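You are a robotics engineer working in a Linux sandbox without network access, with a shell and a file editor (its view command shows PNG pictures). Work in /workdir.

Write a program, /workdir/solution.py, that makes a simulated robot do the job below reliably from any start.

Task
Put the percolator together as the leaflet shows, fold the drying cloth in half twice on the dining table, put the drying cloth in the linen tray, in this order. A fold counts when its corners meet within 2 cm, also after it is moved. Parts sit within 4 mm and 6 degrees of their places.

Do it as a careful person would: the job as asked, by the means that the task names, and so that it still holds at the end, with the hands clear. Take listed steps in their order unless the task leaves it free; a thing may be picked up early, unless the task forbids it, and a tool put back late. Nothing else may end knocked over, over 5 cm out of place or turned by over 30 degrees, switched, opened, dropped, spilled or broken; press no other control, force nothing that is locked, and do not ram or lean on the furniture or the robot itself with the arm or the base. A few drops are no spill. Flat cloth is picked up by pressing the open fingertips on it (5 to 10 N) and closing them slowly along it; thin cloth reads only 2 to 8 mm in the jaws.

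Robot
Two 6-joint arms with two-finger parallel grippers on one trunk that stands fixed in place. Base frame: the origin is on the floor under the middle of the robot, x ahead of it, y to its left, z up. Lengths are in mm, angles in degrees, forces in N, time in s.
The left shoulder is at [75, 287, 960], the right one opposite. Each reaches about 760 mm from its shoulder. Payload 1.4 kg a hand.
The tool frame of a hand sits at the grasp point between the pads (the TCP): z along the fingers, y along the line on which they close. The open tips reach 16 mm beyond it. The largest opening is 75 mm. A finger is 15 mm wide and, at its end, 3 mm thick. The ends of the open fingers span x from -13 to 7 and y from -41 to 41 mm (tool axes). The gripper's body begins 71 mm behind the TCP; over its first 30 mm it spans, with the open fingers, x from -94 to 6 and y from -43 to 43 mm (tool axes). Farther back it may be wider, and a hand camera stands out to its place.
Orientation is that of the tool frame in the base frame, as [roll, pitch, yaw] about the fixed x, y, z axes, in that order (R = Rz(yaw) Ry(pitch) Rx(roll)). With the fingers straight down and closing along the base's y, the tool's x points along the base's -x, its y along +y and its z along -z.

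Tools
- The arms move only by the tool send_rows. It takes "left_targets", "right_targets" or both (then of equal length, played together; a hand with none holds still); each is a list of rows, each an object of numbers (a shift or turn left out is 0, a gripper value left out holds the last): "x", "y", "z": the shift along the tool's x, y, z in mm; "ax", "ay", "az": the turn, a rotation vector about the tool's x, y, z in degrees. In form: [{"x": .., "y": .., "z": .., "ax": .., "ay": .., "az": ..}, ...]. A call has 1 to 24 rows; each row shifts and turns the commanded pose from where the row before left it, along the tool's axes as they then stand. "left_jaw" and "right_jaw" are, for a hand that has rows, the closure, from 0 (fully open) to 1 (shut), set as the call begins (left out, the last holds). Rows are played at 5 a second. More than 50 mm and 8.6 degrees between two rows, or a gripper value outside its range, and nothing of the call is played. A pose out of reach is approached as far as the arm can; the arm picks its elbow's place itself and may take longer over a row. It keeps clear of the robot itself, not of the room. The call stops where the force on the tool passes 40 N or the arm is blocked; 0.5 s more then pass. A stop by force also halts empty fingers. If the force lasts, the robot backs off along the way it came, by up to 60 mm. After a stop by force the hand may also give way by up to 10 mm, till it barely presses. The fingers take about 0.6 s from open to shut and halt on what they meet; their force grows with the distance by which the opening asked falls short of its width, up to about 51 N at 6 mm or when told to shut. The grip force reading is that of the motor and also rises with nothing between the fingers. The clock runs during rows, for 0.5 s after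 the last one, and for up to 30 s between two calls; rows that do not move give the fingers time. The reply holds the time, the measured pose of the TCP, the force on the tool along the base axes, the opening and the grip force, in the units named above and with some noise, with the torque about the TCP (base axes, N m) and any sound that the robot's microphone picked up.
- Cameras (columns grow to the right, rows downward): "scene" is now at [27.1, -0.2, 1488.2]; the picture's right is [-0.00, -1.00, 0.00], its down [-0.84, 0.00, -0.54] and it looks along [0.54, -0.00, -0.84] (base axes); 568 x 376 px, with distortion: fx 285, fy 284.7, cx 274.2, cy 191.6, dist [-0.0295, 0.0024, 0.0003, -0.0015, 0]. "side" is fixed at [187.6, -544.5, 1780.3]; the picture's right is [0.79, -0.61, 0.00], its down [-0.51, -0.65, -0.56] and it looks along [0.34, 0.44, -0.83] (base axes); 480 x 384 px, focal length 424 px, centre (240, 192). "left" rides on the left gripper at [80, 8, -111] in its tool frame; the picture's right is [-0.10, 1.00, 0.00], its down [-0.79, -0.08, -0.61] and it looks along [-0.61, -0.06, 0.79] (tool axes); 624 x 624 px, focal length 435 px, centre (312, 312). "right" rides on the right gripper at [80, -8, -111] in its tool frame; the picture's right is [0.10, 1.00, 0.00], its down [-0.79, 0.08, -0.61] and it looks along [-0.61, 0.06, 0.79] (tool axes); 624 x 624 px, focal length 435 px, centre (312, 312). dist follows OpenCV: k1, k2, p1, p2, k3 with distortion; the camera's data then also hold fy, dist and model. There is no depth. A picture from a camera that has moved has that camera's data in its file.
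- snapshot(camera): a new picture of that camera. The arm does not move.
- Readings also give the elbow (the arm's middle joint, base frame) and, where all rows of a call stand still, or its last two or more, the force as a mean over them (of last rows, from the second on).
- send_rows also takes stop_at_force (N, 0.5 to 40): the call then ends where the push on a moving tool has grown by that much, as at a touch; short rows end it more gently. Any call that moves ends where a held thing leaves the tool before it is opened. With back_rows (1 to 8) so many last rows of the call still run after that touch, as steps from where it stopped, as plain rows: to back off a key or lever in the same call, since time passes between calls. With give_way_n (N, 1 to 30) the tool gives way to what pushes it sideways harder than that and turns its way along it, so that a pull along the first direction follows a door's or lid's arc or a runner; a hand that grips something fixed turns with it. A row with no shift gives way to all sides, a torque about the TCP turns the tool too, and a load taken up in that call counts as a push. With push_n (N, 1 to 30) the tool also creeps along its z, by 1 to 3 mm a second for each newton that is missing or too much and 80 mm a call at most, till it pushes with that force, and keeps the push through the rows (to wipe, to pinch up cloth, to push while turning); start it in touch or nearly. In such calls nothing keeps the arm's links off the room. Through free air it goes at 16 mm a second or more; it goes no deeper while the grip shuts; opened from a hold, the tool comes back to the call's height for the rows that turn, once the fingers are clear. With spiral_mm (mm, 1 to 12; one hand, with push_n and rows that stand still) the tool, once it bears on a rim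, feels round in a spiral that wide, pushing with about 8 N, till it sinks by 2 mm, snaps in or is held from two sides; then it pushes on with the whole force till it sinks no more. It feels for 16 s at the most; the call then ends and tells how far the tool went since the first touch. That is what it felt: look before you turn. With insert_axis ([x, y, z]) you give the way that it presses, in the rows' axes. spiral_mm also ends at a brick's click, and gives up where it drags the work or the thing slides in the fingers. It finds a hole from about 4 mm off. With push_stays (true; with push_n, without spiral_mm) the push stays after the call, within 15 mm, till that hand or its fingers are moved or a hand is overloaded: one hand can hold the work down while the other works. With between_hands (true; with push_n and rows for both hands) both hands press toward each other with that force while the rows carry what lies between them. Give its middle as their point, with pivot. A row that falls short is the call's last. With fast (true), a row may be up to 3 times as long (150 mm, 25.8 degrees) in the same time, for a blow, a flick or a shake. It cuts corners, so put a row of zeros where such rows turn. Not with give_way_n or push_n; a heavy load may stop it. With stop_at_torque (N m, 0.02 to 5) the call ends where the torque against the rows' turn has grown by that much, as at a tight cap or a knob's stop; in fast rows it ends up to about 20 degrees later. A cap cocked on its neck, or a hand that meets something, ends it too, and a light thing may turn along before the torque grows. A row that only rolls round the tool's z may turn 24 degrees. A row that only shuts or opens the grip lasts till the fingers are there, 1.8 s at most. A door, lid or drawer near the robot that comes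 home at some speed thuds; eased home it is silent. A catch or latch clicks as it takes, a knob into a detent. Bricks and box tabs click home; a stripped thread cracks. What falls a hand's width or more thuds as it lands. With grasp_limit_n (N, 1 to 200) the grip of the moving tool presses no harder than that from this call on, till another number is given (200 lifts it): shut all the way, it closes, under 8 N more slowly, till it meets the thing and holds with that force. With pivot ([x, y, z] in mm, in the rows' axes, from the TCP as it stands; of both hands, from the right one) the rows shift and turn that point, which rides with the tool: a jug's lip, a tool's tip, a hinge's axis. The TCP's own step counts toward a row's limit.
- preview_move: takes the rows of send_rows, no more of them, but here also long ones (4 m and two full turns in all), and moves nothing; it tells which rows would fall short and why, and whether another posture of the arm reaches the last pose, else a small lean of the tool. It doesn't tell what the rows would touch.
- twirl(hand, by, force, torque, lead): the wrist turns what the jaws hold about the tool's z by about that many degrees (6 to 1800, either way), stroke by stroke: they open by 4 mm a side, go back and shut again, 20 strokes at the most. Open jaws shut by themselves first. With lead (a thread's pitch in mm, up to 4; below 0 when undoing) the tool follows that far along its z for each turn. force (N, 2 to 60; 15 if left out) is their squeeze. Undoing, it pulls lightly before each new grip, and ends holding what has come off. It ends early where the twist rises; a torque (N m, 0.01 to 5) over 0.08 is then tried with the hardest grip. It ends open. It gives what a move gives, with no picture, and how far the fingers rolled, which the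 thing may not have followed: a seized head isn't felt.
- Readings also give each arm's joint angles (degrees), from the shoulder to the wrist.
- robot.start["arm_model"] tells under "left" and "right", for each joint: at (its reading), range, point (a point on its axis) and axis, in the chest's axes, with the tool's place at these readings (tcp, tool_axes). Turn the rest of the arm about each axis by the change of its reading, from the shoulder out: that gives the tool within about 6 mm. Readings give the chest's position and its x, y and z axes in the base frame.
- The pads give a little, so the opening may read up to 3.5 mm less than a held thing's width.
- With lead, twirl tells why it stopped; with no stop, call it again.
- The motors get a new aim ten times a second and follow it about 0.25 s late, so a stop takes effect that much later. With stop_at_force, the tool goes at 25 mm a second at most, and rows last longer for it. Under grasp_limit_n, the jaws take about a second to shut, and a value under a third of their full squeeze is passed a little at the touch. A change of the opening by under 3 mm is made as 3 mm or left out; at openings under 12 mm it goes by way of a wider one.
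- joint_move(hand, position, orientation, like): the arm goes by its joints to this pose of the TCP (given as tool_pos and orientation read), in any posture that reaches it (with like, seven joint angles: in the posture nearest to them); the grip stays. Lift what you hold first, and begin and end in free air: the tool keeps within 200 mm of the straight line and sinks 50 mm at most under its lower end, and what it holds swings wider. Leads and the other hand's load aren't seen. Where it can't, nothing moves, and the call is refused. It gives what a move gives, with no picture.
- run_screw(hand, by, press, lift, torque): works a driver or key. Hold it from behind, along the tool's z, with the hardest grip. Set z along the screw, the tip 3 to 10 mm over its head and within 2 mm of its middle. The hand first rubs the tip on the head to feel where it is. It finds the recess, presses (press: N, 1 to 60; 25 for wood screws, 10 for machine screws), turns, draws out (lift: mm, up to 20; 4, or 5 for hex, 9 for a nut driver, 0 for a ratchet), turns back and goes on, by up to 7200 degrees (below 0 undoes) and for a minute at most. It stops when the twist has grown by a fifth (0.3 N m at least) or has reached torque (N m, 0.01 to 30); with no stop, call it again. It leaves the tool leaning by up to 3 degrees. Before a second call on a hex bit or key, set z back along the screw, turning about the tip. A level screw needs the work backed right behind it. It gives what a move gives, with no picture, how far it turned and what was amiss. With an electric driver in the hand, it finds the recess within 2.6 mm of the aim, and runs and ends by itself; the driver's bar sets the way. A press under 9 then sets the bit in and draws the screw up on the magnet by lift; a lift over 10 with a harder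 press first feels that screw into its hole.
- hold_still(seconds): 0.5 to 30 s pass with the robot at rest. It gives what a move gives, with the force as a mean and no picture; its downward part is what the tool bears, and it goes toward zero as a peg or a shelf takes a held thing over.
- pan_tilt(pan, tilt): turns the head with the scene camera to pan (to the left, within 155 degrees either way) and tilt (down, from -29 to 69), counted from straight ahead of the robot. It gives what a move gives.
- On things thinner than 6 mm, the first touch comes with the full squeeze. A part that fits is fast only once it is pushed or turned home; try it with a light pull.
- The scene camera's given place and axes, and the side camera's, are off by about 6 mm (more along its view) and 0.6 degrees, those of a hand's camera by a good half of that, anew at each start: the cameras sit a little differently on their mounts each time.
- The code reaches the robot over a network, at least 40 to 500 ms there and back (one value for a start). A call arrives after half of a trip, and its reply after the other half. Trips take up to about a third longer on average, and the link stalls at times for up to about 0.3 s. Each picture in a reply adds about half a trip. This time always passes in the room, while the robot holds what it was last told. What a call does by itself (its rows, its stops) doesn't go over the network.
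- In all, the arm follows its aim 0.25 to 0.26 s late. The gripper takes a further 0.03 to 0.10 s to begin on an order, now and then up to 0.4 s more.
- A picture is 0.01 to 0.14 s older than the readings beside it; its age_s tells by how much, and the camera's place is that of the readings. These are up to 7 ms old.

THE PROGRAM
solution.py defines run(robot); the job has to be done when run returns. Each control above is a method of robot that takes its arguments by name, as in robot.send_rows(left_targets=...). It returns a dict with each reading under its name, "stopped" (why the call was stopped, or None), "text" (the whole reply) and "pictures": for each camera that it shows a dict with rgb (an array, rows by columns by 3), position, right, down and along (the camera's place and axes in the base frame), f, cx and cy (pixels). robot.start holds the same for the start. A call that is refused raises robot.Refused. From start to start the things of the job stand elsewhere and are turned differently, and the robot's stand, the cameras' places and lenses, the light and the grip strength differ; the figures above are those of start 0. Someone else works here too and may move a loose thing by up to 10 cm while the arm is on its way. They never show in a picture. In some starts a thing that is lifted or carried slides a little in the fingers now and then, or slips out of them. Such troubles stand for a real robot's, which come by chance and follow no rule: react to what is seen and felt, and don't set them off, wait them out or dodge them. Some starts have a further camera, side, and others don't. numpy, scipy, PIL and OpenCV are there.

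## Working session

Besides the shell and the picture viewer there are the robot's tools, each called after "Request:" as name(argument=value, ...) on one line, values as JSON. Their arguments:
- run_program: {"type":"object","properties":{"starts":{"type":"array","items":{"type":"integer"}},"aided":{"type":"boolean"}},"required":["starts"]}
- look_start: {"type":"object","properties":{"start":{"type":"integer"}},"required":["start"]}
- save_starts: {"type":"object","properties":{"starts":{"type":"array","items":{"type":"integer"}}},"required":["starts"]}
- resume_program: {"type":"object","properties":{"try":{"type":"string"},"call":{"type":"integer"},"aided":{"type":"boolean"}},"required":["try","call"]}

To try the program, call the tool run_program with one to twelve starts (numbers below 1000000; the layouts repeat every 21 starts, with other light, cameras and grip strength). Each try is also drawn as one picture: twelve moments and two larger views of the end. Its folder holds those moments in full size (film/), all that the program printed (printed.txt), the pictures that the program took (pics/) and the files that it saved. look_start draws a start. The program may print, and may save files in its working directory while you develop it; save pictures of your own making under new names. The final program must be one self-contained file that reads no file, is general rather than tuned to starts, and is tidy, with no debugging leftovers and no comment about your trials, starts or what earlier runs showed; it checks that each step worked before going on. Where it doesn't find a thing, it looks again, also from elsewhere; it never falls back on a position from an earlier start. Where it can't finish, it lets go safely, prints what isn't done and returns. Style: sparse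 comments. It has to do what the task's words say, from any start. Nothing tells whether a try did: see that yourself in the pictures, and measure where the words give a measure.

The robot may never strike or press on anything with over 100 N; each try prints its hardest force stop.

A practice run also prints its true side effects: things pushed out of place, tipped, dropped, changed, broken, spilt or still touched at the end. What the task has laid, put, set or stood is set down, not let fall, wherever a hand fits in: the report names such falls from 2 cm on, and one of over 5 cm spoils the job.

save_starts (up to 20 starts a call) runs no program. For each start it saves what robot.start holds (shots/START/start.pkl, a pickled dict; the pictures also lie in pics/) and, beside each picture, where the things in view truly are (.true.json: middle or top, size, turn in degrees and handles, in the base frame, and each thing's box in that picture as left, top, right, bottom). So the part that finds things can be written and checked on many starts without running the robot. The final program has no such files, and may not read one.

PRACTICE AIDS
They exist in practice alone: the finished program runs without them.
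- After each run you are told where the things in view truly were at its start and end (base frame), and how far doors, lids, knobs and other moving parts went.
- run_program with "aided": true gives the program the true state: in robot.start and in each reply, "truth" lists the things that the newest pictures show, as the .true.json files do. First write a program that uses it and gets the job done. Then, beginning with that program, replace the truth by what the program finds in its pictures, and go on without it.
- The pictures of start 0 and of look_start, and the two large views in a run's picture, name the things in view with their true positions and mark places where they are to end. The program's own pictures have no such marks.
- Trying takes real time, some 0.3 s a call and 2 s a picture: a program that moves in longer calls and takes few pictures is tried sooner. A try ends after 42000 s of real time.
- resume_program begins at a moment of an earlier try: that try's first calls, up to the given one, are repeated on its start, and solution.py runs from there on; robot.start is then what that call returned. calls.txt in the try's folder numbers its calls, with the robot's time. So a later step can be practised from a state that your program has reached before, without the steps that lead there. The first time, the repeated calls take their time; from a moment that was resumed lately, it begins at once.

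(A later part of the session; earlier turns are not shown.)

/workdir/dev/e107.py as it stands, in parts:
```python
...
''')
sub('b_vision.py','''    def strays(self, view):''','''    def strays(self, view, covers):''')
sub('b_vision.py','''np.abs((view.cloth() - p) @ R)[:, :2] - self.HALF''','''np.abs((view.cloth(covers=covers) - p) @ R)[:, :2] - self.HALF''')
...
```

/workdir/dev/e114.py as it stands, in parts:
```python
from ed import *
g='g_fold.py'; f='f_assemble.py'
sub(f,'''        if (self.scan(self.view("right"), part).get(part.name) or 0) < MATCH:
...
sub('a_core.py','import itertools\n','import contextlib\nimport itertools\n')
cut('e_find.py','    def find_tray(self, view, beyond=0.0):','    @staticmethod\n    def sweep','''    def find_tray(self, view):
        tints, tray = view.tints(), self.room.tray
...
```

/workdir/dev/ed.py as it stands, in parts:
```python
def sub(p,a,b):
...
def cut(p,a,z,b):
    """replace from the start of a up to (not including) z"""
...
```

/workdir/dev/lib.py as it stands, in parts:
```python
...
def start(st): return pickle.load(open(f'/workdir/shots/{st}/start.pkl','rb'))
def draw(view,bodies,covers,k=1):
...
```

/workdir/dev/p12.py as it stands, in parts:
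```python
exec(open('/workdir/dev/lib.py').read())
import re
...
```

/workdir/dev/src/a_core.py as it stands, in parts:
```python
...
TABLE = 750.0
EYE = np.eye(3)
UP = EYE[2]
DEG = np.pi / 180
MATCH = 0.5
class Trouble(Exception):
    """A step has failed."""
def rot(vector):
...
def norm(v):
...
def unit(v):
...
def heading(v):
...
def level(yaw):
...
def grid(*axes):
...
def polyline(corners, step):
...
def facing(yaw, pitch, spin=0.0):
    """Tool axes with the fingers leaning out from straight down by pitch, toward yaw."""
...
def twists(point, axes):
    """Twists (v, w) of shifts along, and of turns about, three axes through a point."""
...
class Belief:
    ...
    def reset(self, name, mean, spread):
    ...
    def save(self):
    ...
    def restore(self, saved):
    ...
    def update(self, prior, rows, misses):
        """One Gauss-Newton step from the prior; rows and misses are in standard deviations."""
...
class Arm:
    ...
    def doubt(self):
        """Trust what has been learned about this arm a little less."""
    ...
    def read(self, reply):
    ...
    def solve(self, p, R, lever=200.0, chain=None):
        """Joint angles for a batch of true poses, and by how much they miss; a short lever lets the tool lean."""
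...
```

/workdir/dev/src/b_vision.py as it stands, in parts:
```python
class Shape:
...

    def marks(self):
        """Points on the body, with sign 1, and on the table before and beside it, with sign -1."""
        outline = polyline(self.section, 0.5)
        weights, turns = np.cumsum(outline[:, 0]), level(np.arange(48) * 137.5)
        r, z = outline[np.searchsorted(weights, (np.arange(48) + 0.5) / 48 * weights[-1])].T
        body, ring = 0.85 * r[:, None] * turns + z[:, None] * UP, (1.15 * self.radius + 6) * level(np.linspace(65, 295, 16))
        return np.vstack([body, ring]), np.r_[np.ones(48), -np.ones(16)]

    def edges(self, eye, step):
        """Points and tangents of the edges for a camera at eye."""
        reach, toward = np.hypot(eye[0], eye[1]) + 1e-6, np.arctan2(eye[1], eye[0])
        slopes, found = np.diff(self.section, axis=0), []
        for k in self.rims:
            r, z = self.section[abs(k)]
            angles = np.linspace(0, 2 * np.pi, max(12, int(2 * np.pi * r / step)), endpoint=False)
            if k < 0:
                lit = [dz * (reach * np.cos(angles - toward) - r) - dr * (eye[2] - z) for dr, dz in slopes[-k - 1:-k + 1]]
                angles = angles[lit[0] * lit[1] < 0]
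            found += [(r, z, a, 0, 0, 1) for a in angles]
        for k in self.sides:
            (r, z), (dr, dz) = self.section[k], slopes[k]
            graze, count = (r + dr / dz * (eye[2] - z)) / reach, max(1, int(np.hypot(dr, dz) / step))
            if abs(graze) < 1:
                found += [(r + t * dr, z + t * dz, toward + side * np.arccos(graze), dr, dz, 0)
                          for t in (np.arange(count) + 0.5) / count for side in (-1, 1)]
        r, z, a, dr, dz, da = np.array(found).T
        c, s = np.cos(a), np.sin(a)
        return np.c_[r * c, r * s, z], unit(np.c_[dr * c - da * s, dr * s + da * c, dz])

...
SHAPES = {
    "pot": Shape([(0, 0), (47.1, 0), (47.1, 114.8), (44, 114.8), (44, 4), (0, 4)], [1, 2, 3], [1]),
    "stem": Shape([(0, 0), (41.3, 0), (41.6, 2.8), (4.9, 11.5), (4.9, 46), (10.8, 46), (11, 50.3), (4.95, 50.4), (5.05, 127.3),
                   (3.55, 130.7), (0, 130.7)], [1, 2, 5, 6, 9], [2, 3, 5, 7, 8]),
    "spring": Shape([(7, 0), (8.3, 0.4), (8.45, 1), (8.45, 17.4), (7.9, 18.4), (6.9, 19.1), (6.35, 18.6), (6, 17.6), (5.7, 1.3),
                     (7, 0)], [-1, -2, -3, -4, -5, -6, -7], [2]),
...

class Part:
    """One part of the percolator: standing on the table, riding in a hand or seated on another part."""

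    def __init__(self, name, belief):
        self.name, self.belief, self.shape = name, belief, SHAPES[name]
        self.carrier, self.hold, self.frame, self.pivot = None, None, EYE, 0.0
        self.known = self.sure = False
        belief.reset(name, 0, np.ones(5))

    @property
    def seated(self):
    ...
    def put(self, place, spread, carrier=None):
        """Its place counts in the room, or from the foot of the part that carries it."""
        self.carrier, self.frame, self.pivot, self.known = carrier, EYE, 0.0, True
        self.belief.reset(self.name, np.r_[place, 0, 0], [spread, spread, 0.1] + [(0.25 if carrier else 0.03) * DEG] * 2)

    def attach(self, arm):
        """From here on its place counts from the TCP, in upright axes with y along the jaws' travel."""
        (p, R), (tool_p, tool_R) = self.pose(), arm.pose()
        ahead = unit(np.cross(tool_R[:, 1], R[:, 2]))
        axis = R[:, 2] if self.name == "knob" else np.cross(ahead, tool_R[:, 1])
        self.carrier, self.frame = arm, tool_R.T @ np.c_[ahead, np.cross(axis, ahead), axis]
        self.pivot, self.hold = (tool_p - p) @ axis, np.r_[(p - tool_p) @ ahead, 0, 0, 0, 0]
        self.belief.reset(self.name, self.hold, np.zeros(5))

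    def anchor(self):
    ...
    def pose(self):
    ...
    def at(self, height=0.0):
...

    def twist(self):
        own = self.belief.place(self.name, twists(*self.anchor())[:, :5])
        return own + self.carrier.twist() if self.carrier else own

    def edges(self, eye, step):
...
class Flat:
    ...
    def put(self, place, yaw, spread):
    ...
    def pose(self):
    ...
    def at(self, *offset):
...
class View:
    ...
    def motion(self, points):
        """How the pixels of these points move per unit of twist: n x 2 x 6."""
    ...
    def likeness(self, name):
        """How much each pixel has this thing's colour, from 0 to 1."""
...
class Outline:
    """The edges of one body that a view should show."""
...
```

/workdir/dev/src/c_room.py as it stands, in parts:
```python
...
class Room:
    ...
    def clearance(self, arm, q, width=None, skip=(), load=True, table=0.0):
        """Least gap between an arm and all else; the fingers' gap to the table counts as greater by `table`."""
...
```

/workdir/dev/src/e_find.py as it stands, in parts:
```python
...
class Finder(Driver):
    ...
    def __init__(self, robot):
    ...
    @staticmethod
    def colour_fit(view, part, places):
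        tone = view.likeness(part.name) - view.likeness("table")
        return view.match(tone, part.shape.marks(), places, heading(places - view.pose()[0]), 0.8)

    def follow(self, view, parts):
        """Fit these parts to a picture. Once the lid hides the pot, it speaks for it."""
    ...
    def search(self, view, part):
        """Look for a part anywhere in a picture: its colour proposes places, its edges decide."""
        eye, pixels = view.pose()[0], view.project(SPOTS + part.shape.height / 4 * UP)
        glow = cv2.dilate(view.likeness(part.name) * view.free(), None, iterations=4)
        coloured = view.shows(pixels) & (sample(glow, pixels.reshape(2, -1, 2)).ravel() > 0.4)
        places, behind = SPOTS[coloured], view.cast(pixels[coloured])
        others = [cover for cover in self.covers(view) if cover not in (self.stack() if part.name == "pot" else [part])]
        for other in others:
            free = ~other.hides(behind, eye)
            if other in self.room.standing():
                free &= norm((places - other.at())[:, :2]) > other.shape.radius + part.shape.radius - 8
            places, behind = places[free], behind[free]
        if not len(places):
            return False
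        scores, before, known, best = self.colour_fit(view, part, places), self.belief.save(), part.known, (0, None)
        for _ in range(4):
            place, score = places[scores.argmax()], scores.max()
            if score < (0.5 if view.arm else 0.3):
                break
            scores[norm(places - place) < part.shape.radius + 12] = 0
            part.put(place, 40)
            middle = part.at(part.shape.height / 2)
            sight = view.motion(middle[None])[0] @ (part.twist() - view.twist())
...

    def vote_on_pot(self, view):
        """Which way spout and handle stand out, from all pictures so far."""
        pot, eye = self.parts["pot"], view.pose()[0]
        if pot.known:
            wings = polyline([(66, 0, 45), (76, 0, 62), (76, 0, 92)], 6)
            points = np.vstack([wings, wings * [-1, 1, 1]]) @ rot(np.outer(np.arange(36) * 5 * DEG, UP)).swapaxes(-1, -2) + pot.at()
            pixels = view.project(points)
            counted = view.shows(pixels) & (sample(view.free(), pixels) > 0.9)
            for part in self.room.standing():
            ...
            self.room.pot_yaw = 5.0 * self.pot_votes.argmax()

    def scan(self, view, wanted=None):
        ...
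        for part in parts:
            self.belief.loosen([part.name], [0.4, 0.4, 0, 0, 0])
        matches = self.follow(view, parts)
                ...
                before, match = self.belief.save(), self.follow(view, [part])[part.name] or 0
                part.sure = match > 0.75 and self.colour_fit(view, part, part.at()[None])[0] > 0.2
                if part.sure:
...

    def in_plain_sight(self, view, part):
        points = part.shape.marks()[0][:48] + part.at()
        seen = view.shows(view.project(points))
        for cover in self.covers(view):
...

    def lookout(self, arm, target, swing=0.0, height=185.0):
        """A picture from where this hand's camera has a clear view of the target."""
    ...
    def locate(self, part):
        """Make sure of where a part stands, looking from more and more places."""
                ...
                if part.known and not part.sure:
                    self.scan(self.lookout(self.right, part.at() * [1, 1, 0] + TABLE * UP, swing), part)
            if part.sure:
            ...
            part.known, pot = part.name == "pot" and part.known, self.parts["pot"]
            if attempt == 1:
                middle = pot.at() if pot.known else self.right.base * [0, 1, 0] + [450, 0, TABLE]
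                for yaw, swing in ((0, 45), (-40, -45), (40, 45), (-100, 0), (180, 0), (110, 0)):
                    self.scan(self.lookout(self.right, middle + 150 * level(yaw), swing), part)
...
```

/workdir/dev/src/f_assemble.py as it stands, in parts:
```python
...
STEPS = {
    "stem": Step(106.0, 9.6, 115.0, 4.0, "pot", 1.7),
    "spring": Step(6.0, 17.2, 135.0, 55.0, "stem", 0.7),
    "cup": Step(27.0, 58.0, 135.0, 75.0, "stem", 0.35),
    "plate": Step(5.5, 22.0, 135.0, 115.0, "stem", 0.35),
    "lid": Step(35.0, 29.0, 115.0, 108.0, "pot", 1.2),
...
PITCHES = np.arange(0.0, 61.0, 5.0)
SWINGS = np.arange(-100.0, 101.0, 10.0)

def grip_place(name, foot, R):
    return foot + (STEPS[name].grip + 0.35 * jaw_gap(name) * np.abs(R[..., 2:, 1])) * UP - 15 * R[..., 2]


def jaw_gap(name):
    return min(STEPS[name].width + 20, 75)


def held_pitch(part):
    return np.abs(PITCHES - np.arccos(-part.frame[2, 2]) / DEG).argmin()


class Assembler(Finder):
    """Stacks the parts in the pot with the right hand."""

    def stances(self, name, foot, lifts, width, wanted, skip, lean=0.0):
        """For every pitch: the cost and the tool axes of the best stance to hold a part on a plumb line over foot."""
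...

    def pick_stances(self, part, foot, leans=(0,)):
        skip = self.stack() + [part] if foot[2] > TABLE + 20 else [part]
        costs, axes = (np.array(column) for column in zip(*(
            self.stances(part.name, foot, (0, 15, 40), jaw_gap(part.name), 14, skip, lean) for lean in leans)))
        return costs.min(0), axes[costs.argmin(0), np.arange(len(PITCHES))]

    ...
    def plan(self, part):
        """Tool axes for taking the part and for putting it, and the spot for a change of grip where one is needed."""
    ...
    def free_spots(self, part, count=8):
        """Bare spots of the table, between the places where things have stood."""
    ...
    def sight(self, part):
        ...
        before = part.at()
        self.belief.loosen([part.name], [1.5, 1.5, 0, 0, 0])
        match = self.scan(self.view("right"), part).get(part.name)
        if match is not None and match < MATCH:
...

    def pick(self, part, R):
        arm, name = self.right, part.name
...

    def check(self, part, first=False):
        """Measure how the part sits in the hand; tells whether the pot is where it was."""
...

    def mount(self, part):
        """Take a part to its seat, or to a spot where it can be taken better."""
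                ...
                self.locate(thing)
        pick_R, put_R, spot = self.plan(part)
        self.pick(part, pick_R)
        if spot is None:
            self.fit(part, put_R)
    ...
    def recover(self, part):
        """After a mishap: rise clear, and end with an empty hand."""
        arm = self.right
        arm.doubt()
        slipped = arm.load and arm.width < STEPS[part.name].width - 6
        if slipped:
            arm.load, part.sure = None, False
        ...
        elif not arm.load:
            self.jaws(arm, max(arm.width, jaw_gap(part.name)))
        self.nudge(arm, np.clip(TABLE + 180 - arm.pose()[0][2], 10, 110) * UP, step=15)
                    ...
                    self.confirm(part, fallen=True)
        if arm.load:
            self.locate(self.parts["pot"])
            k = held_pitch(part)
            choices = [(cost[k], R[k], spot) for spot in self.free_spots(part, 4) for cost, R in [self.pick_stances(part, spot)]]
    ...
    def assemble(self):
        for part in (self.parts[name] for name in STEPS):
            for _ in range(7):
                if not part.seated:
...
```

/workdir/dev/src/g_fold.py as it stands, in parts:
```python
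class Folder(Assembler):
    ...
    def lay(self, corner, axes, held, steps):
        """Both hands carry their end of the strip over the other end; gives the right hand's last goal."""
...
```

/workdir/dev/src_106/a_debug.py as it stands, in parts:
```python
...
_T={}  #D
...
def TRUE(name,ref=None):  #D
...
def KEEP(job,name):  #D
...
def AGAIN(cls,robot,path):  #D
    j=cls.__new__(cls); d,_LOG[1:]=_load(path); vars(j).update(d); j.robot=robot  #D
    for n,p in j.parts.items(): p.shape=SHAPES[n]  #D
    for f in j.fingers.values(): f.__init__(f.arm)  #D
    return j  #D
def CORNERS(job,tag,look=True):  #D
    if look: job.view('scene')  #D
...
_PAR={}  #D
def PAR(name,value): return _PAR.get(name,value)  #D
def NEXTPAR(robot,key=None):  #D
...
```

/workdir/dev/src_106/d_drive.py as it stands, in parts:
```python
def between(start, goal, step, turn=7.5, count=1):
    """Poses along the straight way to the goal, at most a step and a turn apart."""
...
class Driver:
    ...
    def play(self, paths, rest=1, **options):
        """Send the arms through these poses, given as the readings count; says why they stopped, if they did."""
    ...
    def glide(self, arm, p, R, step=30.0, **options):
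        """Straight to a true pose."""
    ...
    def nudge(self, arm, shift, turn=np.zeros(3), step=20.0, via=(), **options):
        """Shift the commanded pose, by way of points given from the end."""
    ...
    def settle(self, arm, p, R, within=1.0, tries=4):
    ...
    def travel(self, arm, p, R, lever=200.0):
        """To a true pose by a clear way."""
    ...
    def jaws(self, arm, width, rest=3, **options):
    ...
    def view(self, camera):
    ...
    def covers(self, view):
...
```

```bash
cd /workdir && for r in $(grep -l "held thing\|slipped out" runs/09*/log.txt runs/1*/log.txt); do echo == $r; grep -E "KEEP|held thing|slipped out|^width" $r | grep -B3 -A1 "held thing\|slipped" | cut -c1-120 | tr '\n' '|'; echo; done; sed -n 100,115p runs/113_start135/calls.txt | cut -c1-200
```

```text
== runs/091_start7/log.txt
width 20.9 26.4|KEEP lid call 146|width 28.3 26.0|STOP stopped in row 4 (right hand): the held thing left the tool; the commanded pose is now the measured one|TROUBLE the right arm was stopped on its way: stopped in row 4 (right hand): the held thing left the tool; the commanded|KEEP lid call 159|
== runs/091_start8/log.txt
width 21.0 21.5|KEEP lid call 223|width 27.6 22.0|STOP stopped in row 4 (right hand): the held thing left the tool; the commanded pose is now the measured one|TROUBLE the lid slipped out|KEEP lid call 237|width 27.6 22.5|KEEP knob call 268|width 28.4 23.1|STOP stopped in row 4 (right hand): the held thing left the tool; the commanded pose is now the measured one|TROUBLE the knob slipped out|KEEP knob call 279|
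== runs/092_start31/log.txt
width 56.9 22.1|KEEP plate call 126|width 20.3 21.4|STOP stopped in row 4 (right hand): the held thing left the tool; the commanded pose is now the measured one|TROUBLE the right arm was stopped on its way: stopped in row 4 (right hand): the held thing left the tool; the commanded|KEEP plate call 139|
== runs/095_start32/log.txt
KEEP flat call 24|KEEP turned call 61|KEEP folded call 82|STOP stopped in row 2 (left hand): the held thing left the tool; the commanded pose is now the measured one|
== runs/099_start73/log.txt
KEEP flat call 27|KEEP turned call 66|KEEP folded call 88|STOP stopped in row 2 (left hand): the held thing left the tool; the commanded pose is now the measured one|
== runs/100_start104/log.txt
KEEP flat call 24|STOP stopped in row 1 (right hand): the held thing left the tool; the commanded pose is now the measured one|KEEP turned call 64|
== runs/100_start88/log.txt
KEEP flat call 27|STOP stopped in row 1 (right hand): the held thing left the tool; the commanded pose is now the measured one|KEEP turned call 69|
== runs/100_start93/log.txt
KEEP flat call 23|STOP stopped in row 1 (right hand): the held thing left the tool; the commanded pose is now the measured one|KEEP turned call 60|KEEP folded call 82|STOP stopped in row 2 (left hand): the held thing left the tool; the commanded pose is now the measured one|
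== runs/100_start97/log.txt
KEEP flat call 40|STOP stopped in row 2 (right hand): the held thing left the tool; the commanded pose is now the measured one|KEEP turned call 81|
== runs/100_start99/log.txt
KEEP flat call 41|STOP stopped in row 2 (right hand): the held thing left the tool; the commanded pose is now the measured one|KEEP turned call 81|
== runs/103_start100/log.txt
width 28.0 23.2|KEEP assembled call 246|KEEP flat call 248|STOP stopped in row 2 (right hand): the held thing left the tool; the commanded pose is now the measured one|KEEP turned call 287|
== runs/103_start102/log.txt
width 28.1 24.9|KEEP assembled call 211|KEEP flat call 213|STOP stopped in row 2 (right hand): the held thing left the tool; the commanded pose is now the measured one|KEEP flat call 250|
== runs/103_start103/log.txt
width 28.1 25.1|KEEP assembled call 334|KEEP flat call 336|STOP stopped in row 1 (right hand): the held thing left the tool; the commanded pose is now the measured one|KEEP flat call 369|STOP stopped in row 2 (right hand): the held thing left the tool; the commanded pose is now the measured one|KEEP flat call 405|
== runs/103_start120/log.txt
width 28.0 24.2|KEEP assembled call 252|KEEP flat call 254|STOP stopped in row 1 (right hand): the held thing left the tool; the commanded pose is now the measured one|KEEP turned call 295|
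== runs/105_start103/log.txt
KEEP flat call 74|KEEP turned call 112|KEEP folded call 135|STOP stopped in row 2 (left hand): the held thing left the tool; the commanded pose is now the measured one|KEEP scooped call 161|
== runs/106_start115/log.txt
KEEP flat call 223|KEEP turned call 259|KEEP folded call 284|STOP stopped in row 2 (left hand): the held thing left the tool; the commanded pose is now the measured one|KEEP scooped call 311|
== runs/106_start90/log.txt
KEEP flat call 225|KEEP turned call 264|KEEP folded call 286|STOP stopped in row 2 (left hand): the held thing left the tool; the commanded pose is now the measured one|KEEP scooped call 313|
== runs/107_start90/log.txt
STOP stopped in row 2 (left hand): the held thing left the tool; the commanded pose is now the measured one|KEEP scooped call 313|
== runs/109_start90/log.txt
STOP stopped in row 2 (left hand): the held thing left the tool; the commanded pose is now the measured one|KEEP scooped call 313|
== runs/110_start90/log.txt
STOP stopped in row 2 (left hand): the held thing left the tool; the commanded pose is now the measured one|KEEP scooped call 313|
== runs/111_start126/log.txt
width 16.4 21.4|KEEP cup call 111|width 57.2 23.8|STOP stopped in row 4 (right hand): the held thing left the tool; the commanded pose is now the measured one|TROUBLE the right arm was stopped on its way: stopped in row 4 (right hand): the held thing left the tool; the commanded|KEEP cup call 124|
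== runs/111_start128/log.txt
width 17.0 20.6|KEEP cup call 166|width 57.0 22.0|STOP stopped in row 7 (right hand): the held thing left the tool; the commanded pose is now the measured one|TROUBLE the right arm was stopped on its way: stopped in row 7 (right hand): the held thing left the tool; the commanded|KEEP cup call 179|
== runs/111_start129/log.txt
KEEP flat call 236|KEEP turned call 272|KEEP folded call 294|STOP stopped in row 2 (left hand): the held thing left the tool; the commanded pose is now the measured one|KEEP scooped call 325|
== runs/111_start131/log.txt
KEEP flat call 280|KEEP turned call 320|KEEP folded call 366|STOP stopped in row 2 (left hand): the held thing left the tool; the commanded pose is now the measured one|
== runs/111_start134/log.txt
KEEP flat call 223|KEEP turned call 265|KEEP folded call 288|STOP stopped in row 2 (left hand): the held thing left the tool; the commanded pose is now the measured one|KEEP scooped call 321|
== runs/113_start135/log.txt
width 15.7 21.8|KEEP cup call 94|width 57.1 27.4|STOP stopped in row 5 (right hand): the held thing left the tool; the commanded pose is now the measured one|TROUBLE the right arm was stopped on its way: stopped in row 5 (right hand): the held thing left the tool; the commanded|KEEP cup call 110|
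== runs/113_start137/log.txt
KEEP flat call 219|KEEP turned call 257|KEEP folded call 281|STOP stopped in row 1 (left hand): the held thing left the tool; the commanded pose is now the measured one|KEEP scooped call 312|
== runs/113_start139/log.txt
KEEP flat call 225|KEEP turned call 268|KEEP folded call 292|STOP stopped in row 2 (left hand): the held thing left the tool; the commanded pose is now the measured one|KEEP scooped call 324|
== runs/113_start146/log.txt
KEEP stem call 21|width 9.1 30.3|STOP stopped in row 3 (right hand): the held thing left the tool; the commanded pose is now the measured one|TROUBLE the stem slipped out|KEEP stem call 47|
100 164.4 s send_rows
101 164.7 s snapshot
102 166.3 s send_rows
103 167.5 s send_rows
104 168.8 s send_rows
105 170.0 s send_rows
106 173.5 s send_rows
107 175.2 s send_rows
108 175.5 s snapshot
109 178.9 s send_rows
110 180.2 s send_rows
111 182.1 s send_rows
112 182.5 s snapshot
113 185.7 s send_rows
114 186.1 s snapshot
115 191.3 s send_rows
```

```bash
cd /workdir/dev && rm -rf src_114 && cp -r src src_114 && cat ed.py && cat > e115.py <<'EOF'
from ed import *
b='b_vision.py'
cut(b,'    def marks(self):\n        """Points on the body, with sign 1','    def edges(self, eye, step):\n        """Points and tangents of the edges for a camera','''    def depth(self, rise, height):
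        """How far the lowest point lies under the axis at this height; rise is the axis' upward part."""
        (r, z), rise = self.section.T, np.asarray(rise)[..., None]
        return (r * np.sqrt(np.maximum(1 - rise ** 2, 0)) - (z - height) * rise).max(-1)

    def marks(self, tilt=0.0, turn=0.0):
        """Points on the body, with sign 1, and on the table before and beside it, with sign -1."""
        outline, middle, R = polyline(self.section, 0.5), self.height / 2, facing(turn, 180 - tilt)
        weights, turns = np.cumsum(outline[:, 0]), level(np.arange(48) * 137.5)
        r, z = outline[np.searchsorted(weights, (np.arange(48) + 0.5) / 48 * weights[-1])].T
        body = (0.85 * r[:, None] * turns + (z[:, None] - middle) * UP) @ R.T + self.depth(R[2, 2], middle) * UP
        ring = (1.15 * max(self.radius, middle * bool(tilt)) + 6) * level(np.linspace(65, 295, 16))
        return np.vstack([body, ring]), np.r_[np.ones(48), -np.ones(16)]

''')
sub(b,'''class Part:
    """One part of the percolator: standing on the table, riding in a hand or seated on another part."""
''','''# Per part that can topple: the tilts at which it comes to rest, the height and the width at which it is then taken,
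# and the tilt from which it stands up by itself.
Fall = namedtuple("Fall", "rests grip width safe")
FALLS = {
    "stem": Fall((106,), 75.0, 9.8, 30.0),
    "spring": Fall((90,), 9.5, 17.2, 18.0),
    "cup": Fall((90, 180), 20.0, 58.0, 25.0),
    "knob": Fall((95, 60, 123, 175), 15.0, 29.3, 14.0),
}


class Part:
    """One part of the percolator: on the table, riding in a hand or seated on another part."""
''')
sub(b,"        self.known = self.sure = False\n        belief.reset(name, 0, np.ones(5))","        self.known = self.sure = self.upset = self.toppled = False\n        belief.reset(name, 0, np.ones(5))")
sub(b,"        self.carrier, self.frame, self.pivot, self.known = carrier, EYE, 0.0, True\n","        self.carrier, self.frame, self.pivot, self.known, self.toppled = carrier, EYE, 0.0, True, False\n")
sub(b,"    def attach(self, arm):",'''    def lay(self, place, yaw, tilt, spread):
        """Toppled, with its middle over a place and its top toward yaw. It then counts down, aside and along."""
        self.carrier, self.frame, self.pivot, self.known, self.toppled = None, facing(yaw, 90), self.shape.height / 2, True, True
        middle = place + self.shape.depth(np.cos(tilt * DEG), self.pivot) * UP
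        self.belief.reset(self.name, np.r_[middle @ self.frame, 0, (tilt - 90) * DEG], [0.7, spread, spread, 15 * DEG * (tilt < 180), 3 * DEG])

    def loosen(self, spread):
        self.belief.loosen([self.name], spread * np.array([0, 1, 1, DEG, 0] if self.toppled else [1, 1, 0, 0, 0]))

    def rests(self):
        """The tilts and turns in which it may be lying."""
        tilts = FALLS[self.name].rests if self.upset and self.name in FALLS else ()
        return [(0, 0)] + [(tilt, turn) for tilt in tilts for turn in range(0, 360 if tilt < 170 else 1, 45)]

    def attach(self, arm):''')
e='e_find.py'
sub(e,'''    def colour_fit(view, part, places):
        tone = view.likeness(part.name) - view.likeness("table")
        return view.match(tone, part.shape.marks(), places, heading(places - view.pose()[0]), 0.8)''','''    def colour_fits(view, part, places, rests=((0, 0),)):
        tone = view.likeness(part.name) - view.likeness("table")
        return [view.match(tone, part.shape.marks(*rest), places, heading(places - view.pose()[0]), 0.8) for rest in rests]''')
sub(e,"self.colour_fit(view, part, part.at()[None])[0] > 0.2","self.colour_fits(view, part, part.at()[None])[0][0] > 0.2")
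sub(e,"other.shape.radius + part.shape.radius - 8","other.shape.radius + part.shape.radius * (not part.upset) - 8")
cut(e,"        scores, before, known, best = self.colour_fit","    def vote_on_pot",'''        before, best = (self.belief.save(), dict(vars(part))), (0, None)
        for (tilt, turn), scores in zip(part.rests(), self.colour_fits(view, part, places, part.rests())):
            for _ in range(2 if tilt else 4):
                place, score = places[scores.argmax()], scores.max()
                if score < (0.5 if view.arm else 0.3):
                    break
                scores[norm(places - place) < part.shape.radius + 12] = 0
                if tilt:
                    part.lay(place, heading(place - eye) + turn, tilt, 40)
                else:
                    part.put(place, 40)
                middle = part.at(part.shape.height / 2)
                sight = view.motion(middle[None])[0] @ (part.twist() - view.twist()) / (2 + part.shape.height / (12 if tilt else 40))
                self.belief.update(self.belief.save(), sight * norm(middle - eye) / view.f, np.zeros(2))
                match = self.follow(view, [part])[part.name] or 0
                # Of several ways to lie, the one that explains the most edges counts.
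                merit = match + score + (part.upset and (match - MATCH) * len(Outline(view, part, self.covers(view)).points) / 20)
                if match > 0.55 or not tilt: LOG("    candidate", part.name, place[:2], score, match, *([tilt, turn, merit, part.pose()[1][:, 2]] if part.upset else []))  #D
                if match > 0.62 and merit > best[0]:
                    best = merit, (self.belief.save(), dict(vars(part)))
                self.belief.restore(before[0])
        belief, state = best[1] or before
        self.belief.restore(belief)
        vars(part).update(state)
        if best[0]:
            part.loosen(1)
            part.sure = bool(view.arm)
            LOG("found", part.name, view.name, part.at(), *(["AXIS", part.pose()[1][:, 2], TRUE(part.name)] if part.upset else []))  #D
            if part.name == "pot":
                self.pot_votes *= 0
        return bool(best[0])

''')
sub(e,"            self.belief.loosen([part.name], [0.4, 0.4, 0, 0, 0])","            part.loosen(0.4)")
sub(e,"        points = part.shape.marks()[0][:48] + part.at()\n","        points = part.shape.marks()[0][:48] @ part.pose()[1].T + part.at()\n")
sub(e,"self.lookout(self.right, part.at() * [1, 1, 0] + TABLE * UP, swing)","self.lookout(self.right, part.spot(), swing)")
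sub(e,"            if attempt == 1:\n","            if attempt == 1:\n                part.upset = True\n")
sub(b,"    def twist(self):\n        own = self.belief.place(self.name, twists(*self.anchor())",'''    def spot(self):
        """The point of the table under its middle."""
        return self.at(self.shape.height / 2) * [1, 1, 0] + TABLE * UP

    def twist(self):
        own = self.belief.place(self.name, twists(*self.anchor())''')
f='f_assemble.py'
cut(f,"    def stances(self, name","    def pick_stances",'''    def effort(self, p, R, width, wanted, skip):
        """What it costs the right arm to pass through poses that follow each other along the first axis."""
        arm = self.right
        q, miss = arm.solve(p, R)
        gap = self.room.clearance(arm, q, width, skip, load=False, table=20).min(0)
        cramped = np.maximum(6 - np.minimum(q - arm.limits[0], arm.limits[1] - q).min((0, -1)) / DEG, 0)
        return (40 * np.square(np.maximum(1 - gap / wanted, 0)) + 100 * (gap < 2) + 200 * (miss.max(0) > 0.5)
                + 1.5 * cramped + 0.2 * np.maximum(45 - q[..., 2].min(0) / DEG, 0))

    def stances(self, name, foot, lifts, width, wanted, skip, lean=0.0):
        """For every pitch: the cost and the tool axes of the best stance to hold a part on a plumb line over foot."""
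        yaws = heading(foot - self.right.base) + SWINGS
        R = rot(level(yaws) * lean * DEG) @ facing(yaws, PITCHES[:, None])
        p = grip_place(name, foot + np.reshape(lifts, (-1, 1, 1, 1)) * UP, R)
        cost = self.effort(p, R, width, wanted, skip) + 0.05 * np.abs(SWINGS) + 0.4 * abs(lean)
        return cost.min(1), R[np.arange(len(PITCHES)), cost.argmin(1)]

''')
sub(f,"        self.belief.loosen([part.name], [1.5, 1.5, 0, 0, 0])\n","        part.loosen(1.5)\n")
cut(f,"    def pick(self, part, R):","    def check(self",'''    def pick(self, part, R, width, place):
        """Come at a part by the places that a function gives for each distance from it, and lift it."""
        arm = self.right
        self.jaws(arm, jaw_gap(width))
        self.travel(arm, place(42), R)
        for distance in (16, 0):
            self.sight(part)
            self.glide(arm, place(distance), R, 12)
        self.sight(part)
        self.settle(arm, place(0), R)
        LOG("miss", (arm.pose()[0] - place(0)) @ rot(UP * heading(R[:, 1]) * DEG - UP * np.pi / 2))  #D
        self.jaws(arm, 0, rest=8, grasp_limit_n=25)
        LOG("width", arm.width, self.reply["right_grip_force"])  #D
        if not -4.5 < arm.width - width < 2:
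            part.sure = False
            raise Trouble(f"the jaws missed the {part.name}")
        part.attach(arm)
        arm.load = part
        self.nudge(arm, 30 * UP, step=12)
        self.check(part, first=True)

''')
sub(f,'''def grip_place(name, foot, R):
    return foot + (STEPS[name].grip + 0.35 * jaw_gap(name) * np.abs(R[..., 2:, 1])) * UP - 15 * R[..., 2]


def jaw_gap(name):
    return min(STEPS[name].width + 20, 75)
''','''def grip_place(name, foot, R):
    return foot + (STEPS[name].grip + 0.35 * jaw_gap(STEPS[name].width) * np.abs(R[..., 2:, 1])) * UP - 15 * R[..., 2]


def jaw_gap(width):
    return min(width + 20, 75)


def unrest(name, tilt):
    """What it costs to let go of a toppled part at this tilt: upright is best, on its side will do."""
    fall = FALLS[name]
    return np.minimum(25 * np.square(tilt / fall.safe), 70 + 25 * np.square((tilt - fall.rests[0]) / fall.safe))
''')
sub(f,"(0, 15, 40), jaw_gap(part.name), 14","(0, 15, 40), jaw_gap(STEPS[part.name].width), 14")
sub(f,"max(arm.width, jaw_gap(part.name))","max(arm.width, jaw_gap(STEPS[part.name].width))")
sub(f,'''        pick_R, put_R, spot = self.plan(part)
        self.pick(part, pick_R)
''','''        if part.toppled:
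            self.take_toppled(part)
            return self.stand_up(part)
        pick_R, put_R, spot = self.plan(part)
        self.pick(part, pick_R, STEPS[part.name].width, lambda lift: grip_place(part.name, part.at() + lift * UP, pick_R))
        if PAR("drop", "") and part.name in PAR("drop", ""): DROP(self, part)  #D
''')
sub(f,'''    def mount(self, part):''','''    def take_toppled(self, part):
        """Take a toppled part across its axis, leaning toward its foot so that the hand can turn it upright."""
        fall, p = FALLS[part.name], part.spot()
        swing = (heading(part.pose()[1][:, 2]) - heading(p - self.right.base) + 90) % 180 - 90
        if not self.search(self.lookout(self.right, p, swing, 140), part) or not part.toppled:
            raise Trouble(f"the {part.name} does not lie as it seemed to")
        rolls, leans = grid(np.arange(0, 360, 15), np.arange(-180, 180, 5)).reshape(-1, 2).T
        R = part.pose()[1] @ facing(rolls, leans)
        downward = (R[:, 2, 2] < -0.45) & (np.abs(R[:, 2, 1]) < 0.55)
        R, tilts = R[downward], np.abs(leans[downward] - np.arange(-35, 51, 5)[:, None])
        p = part.at(fall.grip) - np.reshape([11, 27, 53], (3, 1, 1)) * R[..., 2]
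        effort = self.effort(p, R, jaw_gap(fall.width), 6, [])
        k = (effort + 20 * np.abs(R[:, 2, 1]) + unrest(part.name, tilts).min(0)).argmin()
        LOG("toppled", "swing", swing, "effort", effort[k], "lean", leans[downward][k], "roll", np.arcsin(R[k, 2, 1]) / DEG, "left", tilts[:, k].min())  #D
        if effort[k] > 190:
            raise Trouble(f"the toppled {part.name} is out of reach")
        self.pick(part, R[k], fall.width, lambda back: part.at(fall.grip) - (11 + back) * R[k, :, 2])

    def stand_up(self, part):
        """Set a toppled part down as near upright as the hand allows, or else on its side with its foot outward."""
        arm, fall, best = self.right, FALLS[part.name], (190, None, None)
        swings, pitches = grid(SWINGS, np.arange(-40, 71, 5)).reshape(-1, 2).T

        def place(spot, R):
            tool, tool_R = arm.pose()
            rise = R[..., 2, :] @ (part.pose()[1][:, 2] @ tool_R)
            return spot + part.shape.depth(rise, fall.grip)[..., None] * UP + R @ ((tool - part.at(fall.grip)) @ tool_R)

        for spot in self.free_spots(part, 5):
            R = facing(heading(spot - arm.base) + swings, pitches)
            axes, outward = R @ (part.pose()[1][:, 2] @ arm.pose()[1]), level(heading(spot - arm.base))
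            cost = (self.effort(place(spot, R) + np.reshape([0, 30], (2, 1, 1)) * UP, R, jaw_gap(fall.width), 14, [])
                    + unrest(part.name, np.arccos(axes[:, 2]) / DEG) + 30 * (axes[:, 2] < 0.7) * (1 + axes @ outward))
            if cost.min() < best[0]:
                best, LAST = (cost.min(), spot, R[cost.argmin()]), (swings[cost.argmin()], pitches[cost.argmin()], np.arccos(axes[cost.argmin(), 2]) / DEG)
        _, spot, R = best
        if spot is None:
            raise Trouble(f"there is no room to set the {part.name} down")
        LOG("stand up", best[0], spot, "swing, pitch, tilt", np.array(LAST))  #D
        self.travel(arm, place(spot, R) + 25 * UP, R)
        self.check(part)
        self.glide(arm, place(spot, R) + 6 * UP, R, 10)
        self.settle(arm, place(spot, R), R, within=1.5)
        self.jaws(arm, jaw_gap(fall.width), rest=6)
        arm.load, part.sure = None, False
        part.put(spot, 10)
        self.nudge(arm, -45 * R[:, 2], step=15)

    def mount(self, part):''')
sub(f,"        arm.doubt()\n","        arm.doubt()\n        part.upset = part.upset or bool(arm.load) or not part.known\n")
sub(f,'''        if arm.load:
            self.locate(self.parts["pot"])
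''','''        if arm.load and part.toppled:
            self.stand_up(part)
        elif arm.load:
            self.locate(self.parts["pot"])
''')
sub(f,"            for _ in range(7):","            for _ in range(10):")
open('src/a_debug.py','a').write('''def DROP(job,part):  #D
    _PAR['drop']=_PAR['drop'].replace(part.name,''); a=job.right; import random; r=random.Random(int(a.p[0]*100))  #D
    spot=list(job.free_spots(part,3))[-1]; p,R=a.pose(); tilt=PAR('tilt',0)  #D
    if tilt:  #D
        R=facing(heading(spot-a.base)+r.uniform(-70,70),r.uniform(45,55)); job.travel(a,spot+(95 if part.name=='stem' else 50)*UP,R); job.play({a:between(a.aim,(a.aim[0],rot(a.aim[1][:,2]*r.uniform(-.3,.3))@a.aim[1]),30)}); job.jaws(a,75)  #D
    else:  #D
        job.nudge(a,r.uniform(50,90)*UP); d=unit((job.parts['pot'].at()-p)*[1,1,0])*r.uniform(10,40)+30*UP; job.play({a:between(a.aim,(a.aim[0]+d,a.aim[1]),30)},right_jaw=0.0)  #D
    job.jaws(a,0,rest=10); job.view('scene'); LOG('DROPPED',part.name,TRUE(part.name)); raise Trouble('dropped')  #D
''')
EOF
python3 e115.py && sed -i 's/        j.robot=robot//' src/a_debug.py && python3 - <<'EOF'
import re
s=open('/workdir/dev/src/a_debug.py').read()
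s=s.replace("    for n,p in j.parts.items(): p.shape=SHAPES[n]  #D","    for n,p in j.parts.items(): p.shape=SHAPES[n]; vars(p).setdefault('upset',n==path.split('_')[-1][:-4] and not p.sure); vars(p).setdefault('toppled',False)  #D")
open('/workdir/dev/src/a_debug.py','w').write(s)
s=open('/workdir/dev/lib.py').read()
s=s.replace("    for f in j.fingers.values(): f.__init__(f.arm)\n","    for f in j.fingers.values(): f.__init__(f.arm)\n    for p in j.parts.values(): vars(p).setdefault('upset',False); vars(p).setdefault('toppled',False)\n")
open('/workdir/dev/lib.py','w').write(s)
EOF
cat > q20.py <<'EOF'
from lib import *
import sys
def LOG(*a,**k): print(*[round(float(x),2) if isinstance(x,(float,np.floating)) else x for x in a])
import lib; lib.LOG=LOG
ims=[]
for s in sys.argv[2:]:
    run,call=s.split(':'); j,v=at(run,int(call)); p=j.parts[sys.argv[1]]; p.upset=True; t=time.time(); print(s); lib._T.clear(); lib._T.update(j.T)
    j.search(v,p); print('time',round(time.time()-t,1)); ims.append(cv2.resize(draw(v,[p] if p.known else [],j.covers(v)),(500,500)))
cv2.imwrite('/workdir/pics/m.png',np.hstack(ims))
EOF
python3 q20.py cup 113_start135:112 113_start135:114 111_start128:181 111_start128:183
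```

```text
def sub(p,a,b):
    p='/workdir/dev/src/'+p if '/' not in p else p
    s=open(p).read(); assert s.count(a)==1,(p,a,s.count(a)); open(p,'w').write(s.replace(a,b))
def cut(p,a,z,b):
    """replace from the start of a up to (not including) z"""
    p='/workdir/dev/src/'+p if '/' not in p else p
    s=open(p).read(); assert s.count(a)==1,(p,a,s.count(a)); i=s.index(a); k=s.index(z,i+1) if z else len(s); open(p,'w').write(s[:i]+b+s[k:])
113_start135:112
time 0.3
113_start135:114
    candidate cup [ 646. -264.] 0.65 0.16 0 0 -4.04 [0. 0. 1.]
    candidate cup [ 542. -152.] 0.57 0.18 0 0 -3.19 [0. 0. 1.]
    candidate cup [ 646. -264.] 0.65 0.85 90 45 4.74 [-0.33  0.94  0.01]
    candidate cup [ 646. -264.] 0.64 0.56 90 225 2.1 [ 0.33 -0.94 -0.  ]
found cup right [ 663.13 -279.59  778.96] AXIS [-0.33  0.94  0.01] [656.0, -260.0, -4.0] tilt 90
time 1.3
111_start128:181
    candidate cup [ 374. -292.] 0.64 0.14 0 0 -4.21 [0. 0. 1.]
    candidate cup [ 374. -296.] 0.66 0.85 90 315 4.73 [ 0.92 -0.39  0.  ]
found cup right [ 366.46 -298.31  779.15] AXIS [ 0.92 -0.39  0.  ] [386.0, -306.0, -10.0] tilt 90
time 0.8
111_start128:183
    candidate cup [ 374. -300.] 0.62 0.2 0 0 -3.15 [0. 0. 1.]
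    candidate cup [ 374. -308.] 0.64 0.68 90 315 2.81 [ 0.93 -0.37 -0.03]
found cup right [ 365.1  -299.98  781.2 ] AXIS [ 0.93 -0.37 -0.03] [386.0, -306.0, -10.0] tilt 90
time 1.0
```

View /workdir/pics/m.png

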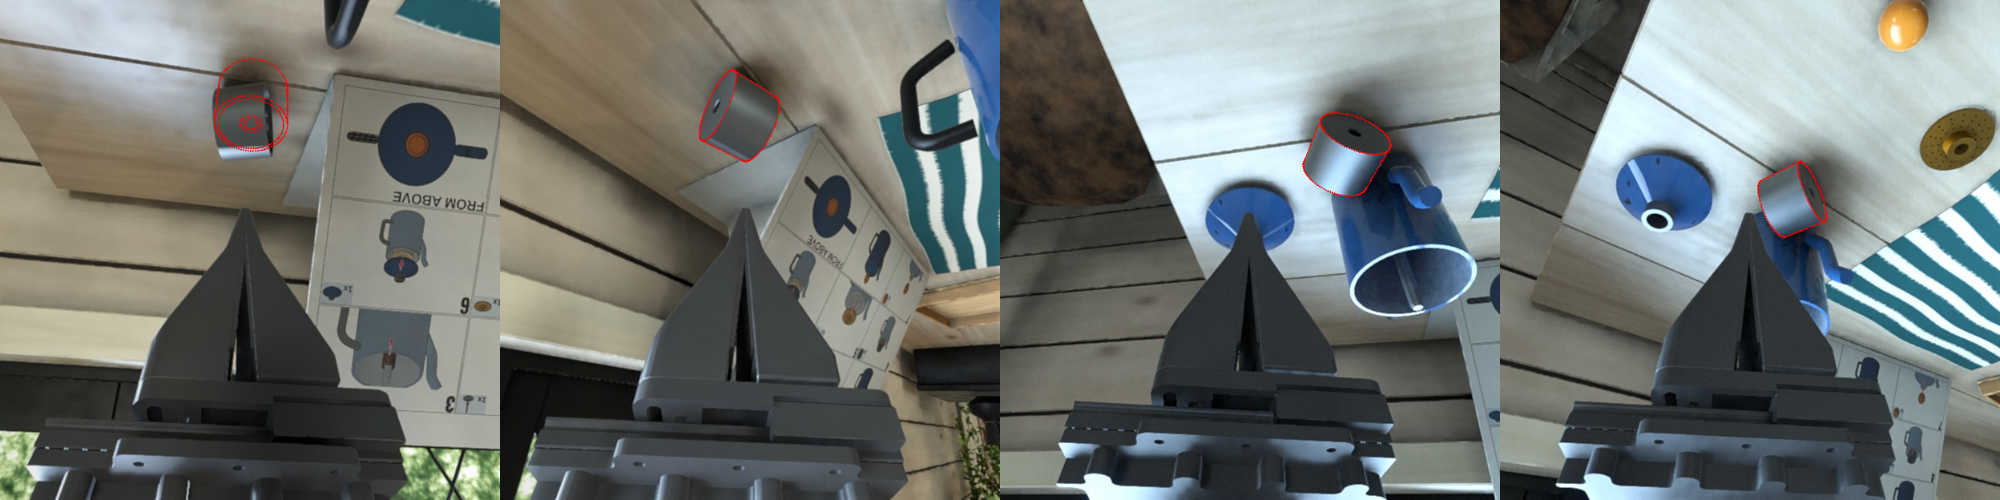

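```bash
cd /workdir/dev && cat > e116.py <<'EOF'
from ed import *
f='f_assemble.py'
sub(f,"                best, LAST = (cost.min(), spot, R[cost.argmin()]), (swings[cost.argmin()], pitches[cost.argmin()], np.arccos(axes[cost.argmin(), 2]) / DEG)\n","                best = cost.min(), spot, R[cost.argmin()]\n                LAST = swings[cost.argmin()], pitches[cost.argmin()], np.arccos(axes[cost.argmin(), 2]) / DEG  #D\n")
sub('e_find.py',"if score < (0.5 if view.arm else 0.3):","if score < (0.5 if view.arm and not tilt else 0.3):")
EOF
python3 e116.py && cat > x39.py <<'EOF'


def checkpoint(robot,cls):
    import glob,re
    for f in sorted(glob.glob('/workdir/runs/*/k*.pkl'))[::-1]:
        if int(f.split('/')[3][:3])<95: break
        try: j=AGAIN(cls,robot,f)
        except Exception: continue
        if max(norm(a.p-robot.start[a.side+'_tool_pos']) for a in j.arms.values())<0.6:
            LOG('FROM',f); NEXTPAR(robot,re.search(r'start(\d+)',f)[1]); return j,f.split('_')[-1][:-4]
    raise Exception('no checkpoint')
def run(robot):
    global STEPS
    j,name=checkpoint(robot,Job)
    try:
        p=j.parts[name]
        for _ in range(8):
            if not p.seated:
                KEEP(j,name)
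                try: j.mount(p)
                except Trouble as e: LOG('TROUBLE',e); j.recover(p)
        LOG('SEATED' if p.seated else 'GAVE UP',name,TRUE(name,'pot'))
    except Trouble as e: print('GAVE UP',e); LOG('GAVE UP',e)
EOF
python3 build.py x39.py && cd .. && ./par.sh "{'*':[{}]}"
```

```text
2194 lines
```

Request:
resume_program(try="113_start135", call=110, aided=true)

```text
start 135: the program ran to its end; ended at 294 s after 69 calls; force stops 0; side effects: none; picture: runs/114_start135/film.png
truly, at the start (base frame, mm): coffee pot middle [454.0, -232.0, 807.0], turned 1.0 degrees; pump stem middle [410.0, -376.0, 815.0], turned -79.0 degrees; copper spring middle [705.0, -376.0, 760.0], turned 97.0 degrees; coffee filter cup middle [659.0, -264.0, 770.0], turned -146.0 degrees; spreader plate middle [306.0, -292.0, 757.0], turned -115.0 degrees; coffee pot lid middle [537.0, -380.0, 773.0], turned -87.0 degrees; amber knob middle [322.0, -377.0, 765.0], turned -147.0 degrees; drying cloth middle [451.0, 44.0, 751.0], its own corners [[290.0, -150.0, 751.0], [570.0, -171.0, 751.0], [605.0, 230.0, 751.0], [325.0, 251.0, 751.0]], 100% lying open; dining table top [521.0, 30.0, 750.0], turned -90.0 degrees; linen tray top [528.0, 390.0, 757.0], turned -79.0 degrees
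truly, at the end (base frame, mm): coffee pot middle [454.0, -232.0, 807.0], turned 1.0 degrees; pump stem middle [457.0, -232.0, 819.0], turned -56.0 degrees; coffee filter cup middle [457.0, -232.0, 845.0], turned -149.0 degrees; spreader plate middle [306.0, -292.0, 757.0], turned -115.0 degrees; coffee pot lid middle [537.0, -380.0, 773.0], turned -87.0 degrees; amber knob middle [322.0, -377.0, 765.0], turned -147.0 degrees; drying cloth middle [451.0, 44.0, 751.0], its own corners [[290.0, -150.0, 751.0], [570.0, -171.0, 751.0], [605.0, 230.0, 751.0], [325.0, 251.0, 751.0]], 100% lying open; dining table top [521.0, 30.0, 750.0], turned -90.0 degrees; linen tray top [528.0, 390.0, 757.0], turned -79.0 degrees; leaflet middle [711.0, 16.0, 883.0], turned -90.0 degrees; linen tray middle [528.0, 390.0, 765.0], turned -79.0 degrees
```

Request:
resume_program(try="111_start128", call=179, aided=true)

```text
start 128: the program ran to its end; ended at 430 s after 103 calls; force stops 1, the hardest at 42 N; side effects: none; picture: runs/115_start128/film.png
truly, at the start (base frame, mm): coffee pot middle [456.0, -267.0, 807.0], turned -1.0 degrees; pump stem middle [338.0, -400.0, 815.0], turned 165.0 degrees; copper spring middle [645.0, -360.0, 760.0], turned 36.0 degrees; coffee filter cup middle [234.0, -426.0, 770.0], turned -76.0 degrees; spreader plate middle [266.0, -219.0, 757.0], turned 1.0 degrees; coffee pot lid middle [470.0, -401.0, 773.0], turned -155.0 degrees; amber knob middle [236.0, -337.0, 765.0], turned 2.0 degrees; drying cloth middle [375.0, 41.0, 751.0], its own corners [[226.0, -164.0, 751.0], [508.0, -166.0, 751.0], [517.0, 237.0, 751.0], [235.0, 239.0, 751.0]], 100% lying open; dining table top [471.0, 30.0, 750.0], turned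 -90.0 degrees; linen tray top [417.0, 411.0, 757.0], turned -99.0 degrees; leaflet middle [666.0, 38.0, 883.0], turned -87.0 degrees
truly, at the end (base frame, mm): coffee pot middle [465.0, -241.0, 807.0], turned 9.0 degrees; pump stem middle [467.0, -241.0, 819.0], turned -161.0 degrees; copper spring middle [468.0, -241.0, 815.0], turned 53.0 degrees; coffee filter cup middle [467.0, -241.0, 845.0], turned -56.0 degrees; spreader plate middle [266.0, -219.0, 757.0], turned 1.0 degrees; coffee pot lid middle [476.0, -382.0, 773.0], turned -153.0 degrees; amber knob middle [236.0, -337.0, 765.0], turned 2.0 degrees; drying cloth middle [375.0, 41.0, 751.0], its own corners [[226.0, -164.0, 751.0], [508.0, -166.0, 751.0], [517.0, 237.0, 751.0], [235.0, 239.0, 751.0]], 100% lying open; dining table top [471.0, 30.0, 750.0], turned -90.0 degrees; linen tray top [417.0, 411.0, 757.0], turned -99.0 degrees; leaflet middle [666.0, 38.0, 883.0], turned -87.0 degrees; linen tray middle [417.0, 411.0, 765.0], turned -99.0 degrees
```

```bash
cd /workdir; for r in 114_start135 115_start128; do echo == $r; grep -E "KEEP|found|toppled|stand up|TROUBLE|STOP|SHORT|^width|^miss|SEATED|SLID|DOUBT|RESYNC|POT" runs/$r/log.txt | cut -c1-170; done
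```

```text
== 114_start135
KEEP cup call 110
RESYNC [-3.45  3.71 -5.26] [-0.08  0.96  0.16]
found cup right [ 662.43 -277.35  779.24] AXIS [-0.33  0.94 -0.01] [656.0, -260.0, -4.0] tilt 90
found cup right [ 667.38 -284.36  779.44] AXIS [-0.33  0.94 -0.01] [656.0, -260.0, -4.0] tilt 90
toppled swing -74.9 effort 1.61 lean -55.0 roll 14.91 left 20.0
RESYNC [ 7.59 -4.53 10.7 ] [-0.07 -1.77 -0.42]
miss [ 0.04 -0.47 -4.18]
width 57.1 21.7
stand up 9.1 [ 411.87 -376.76  750.06] swing, pitch, tilt [-100.    -40.     15.08]
KEEP cup call 134
found cup right [ 413.08 -383.05  750.  ] AXIS [0. 0. 1.] [411.0, -379.0, 0.0] tilt 0
miss [-1.07 -0.57 -0.72]
width 57.1 21.7
SEATED cup [3.0, 0.0, 75.0] tilt 0
== 115_start128
KEEP cup call 179
found cup right [ 366.78 -298.27  779.41] AXIS [ 0.92 -0.39  0.  ] [386.0, -306.0, -10.0] tilt 90
found cup right [ 365.74 -299.62  779.14] AXIS [ 0.92 -0.39  0.  ] [386.0, -306.0, -10.0] tilt 90
toppled swing -21.88 effort 183.35 lean 65.0 roll 30.03 left 15.0
STOP stopped in row 2 (right hand): the force on the tool passed its limit at 42 N (the readings are from after the stop); the commanded pose is now the measured one
miss [ 8.38 -1.22 21.97]
width 0.0 41.2
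TROUBLE the jaws missed the cup
SHORT right hand out of reach, approached as far as the arm can: row 8 (row 8: joint 4 at its end (1 is at the shoulder); short by 6.0 mm and 0.0 degrees)
KEEP cup call 197
DOUBT lid 0.19
found lid right [ 475.23 -382.12  750.  ]
found cup right [ 369.51 -264.42  779.85] AXIS [ 0.98 -0.19  0.  ] [390.0, -268.0, -12.0] tilt 90
found cup right [ 367.97 -264.02  779.02] AXIS [ 0.98 -0.19  0.  ] [390.0, -268.0, -12.0] tilt 90
toppled swing -16.5 effort 0.0 lean 140.0 roll 0.0 left 90.0
miss [ 0.48 -0.26  0.22]
width 57.5 21.7
stand up 105.02 [ 569.61 -332.95  750.  ] swing, pitch, tilt [80.  55.  88.9]
KEEP cup call 222
found cup right [ 574.84 -311.06  779.9 ] AXIS [-0.24 -0.97 -0.01] [570.0, -331.0, -11.0] tilt 90
found cup right [ 564.86 -352.34  778.85] AXIS [ 0.25  0.97 -0.  ] [570.0, -331.0, -11.0] tilt 90
toppled swing 79.32 effort 0.0 lean -120.0 roll -0.03 left 85.0
miss [-0.47 -0.24  0.26]
width 56.8 22.3
stand up 70.03 [ 330.5  -362.38  749.99] swing, pitch, tilt [  0.   -30.    90.75]
STOP stopped in row 3 (right hand): the held thing left the tool; the commanded pose is now the measured one
KEEP cup call 250
found cup right [ 395.93 -393.48  750.  ] AXIS [-0.  0.  1.] [397.0, -393.0, 0.0] tilt 0
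miss [-0.13  0.29 -0.59]
width 57.0 22.2
SEATED cup [2.0, 0.0, 75.0] tilt 0
```

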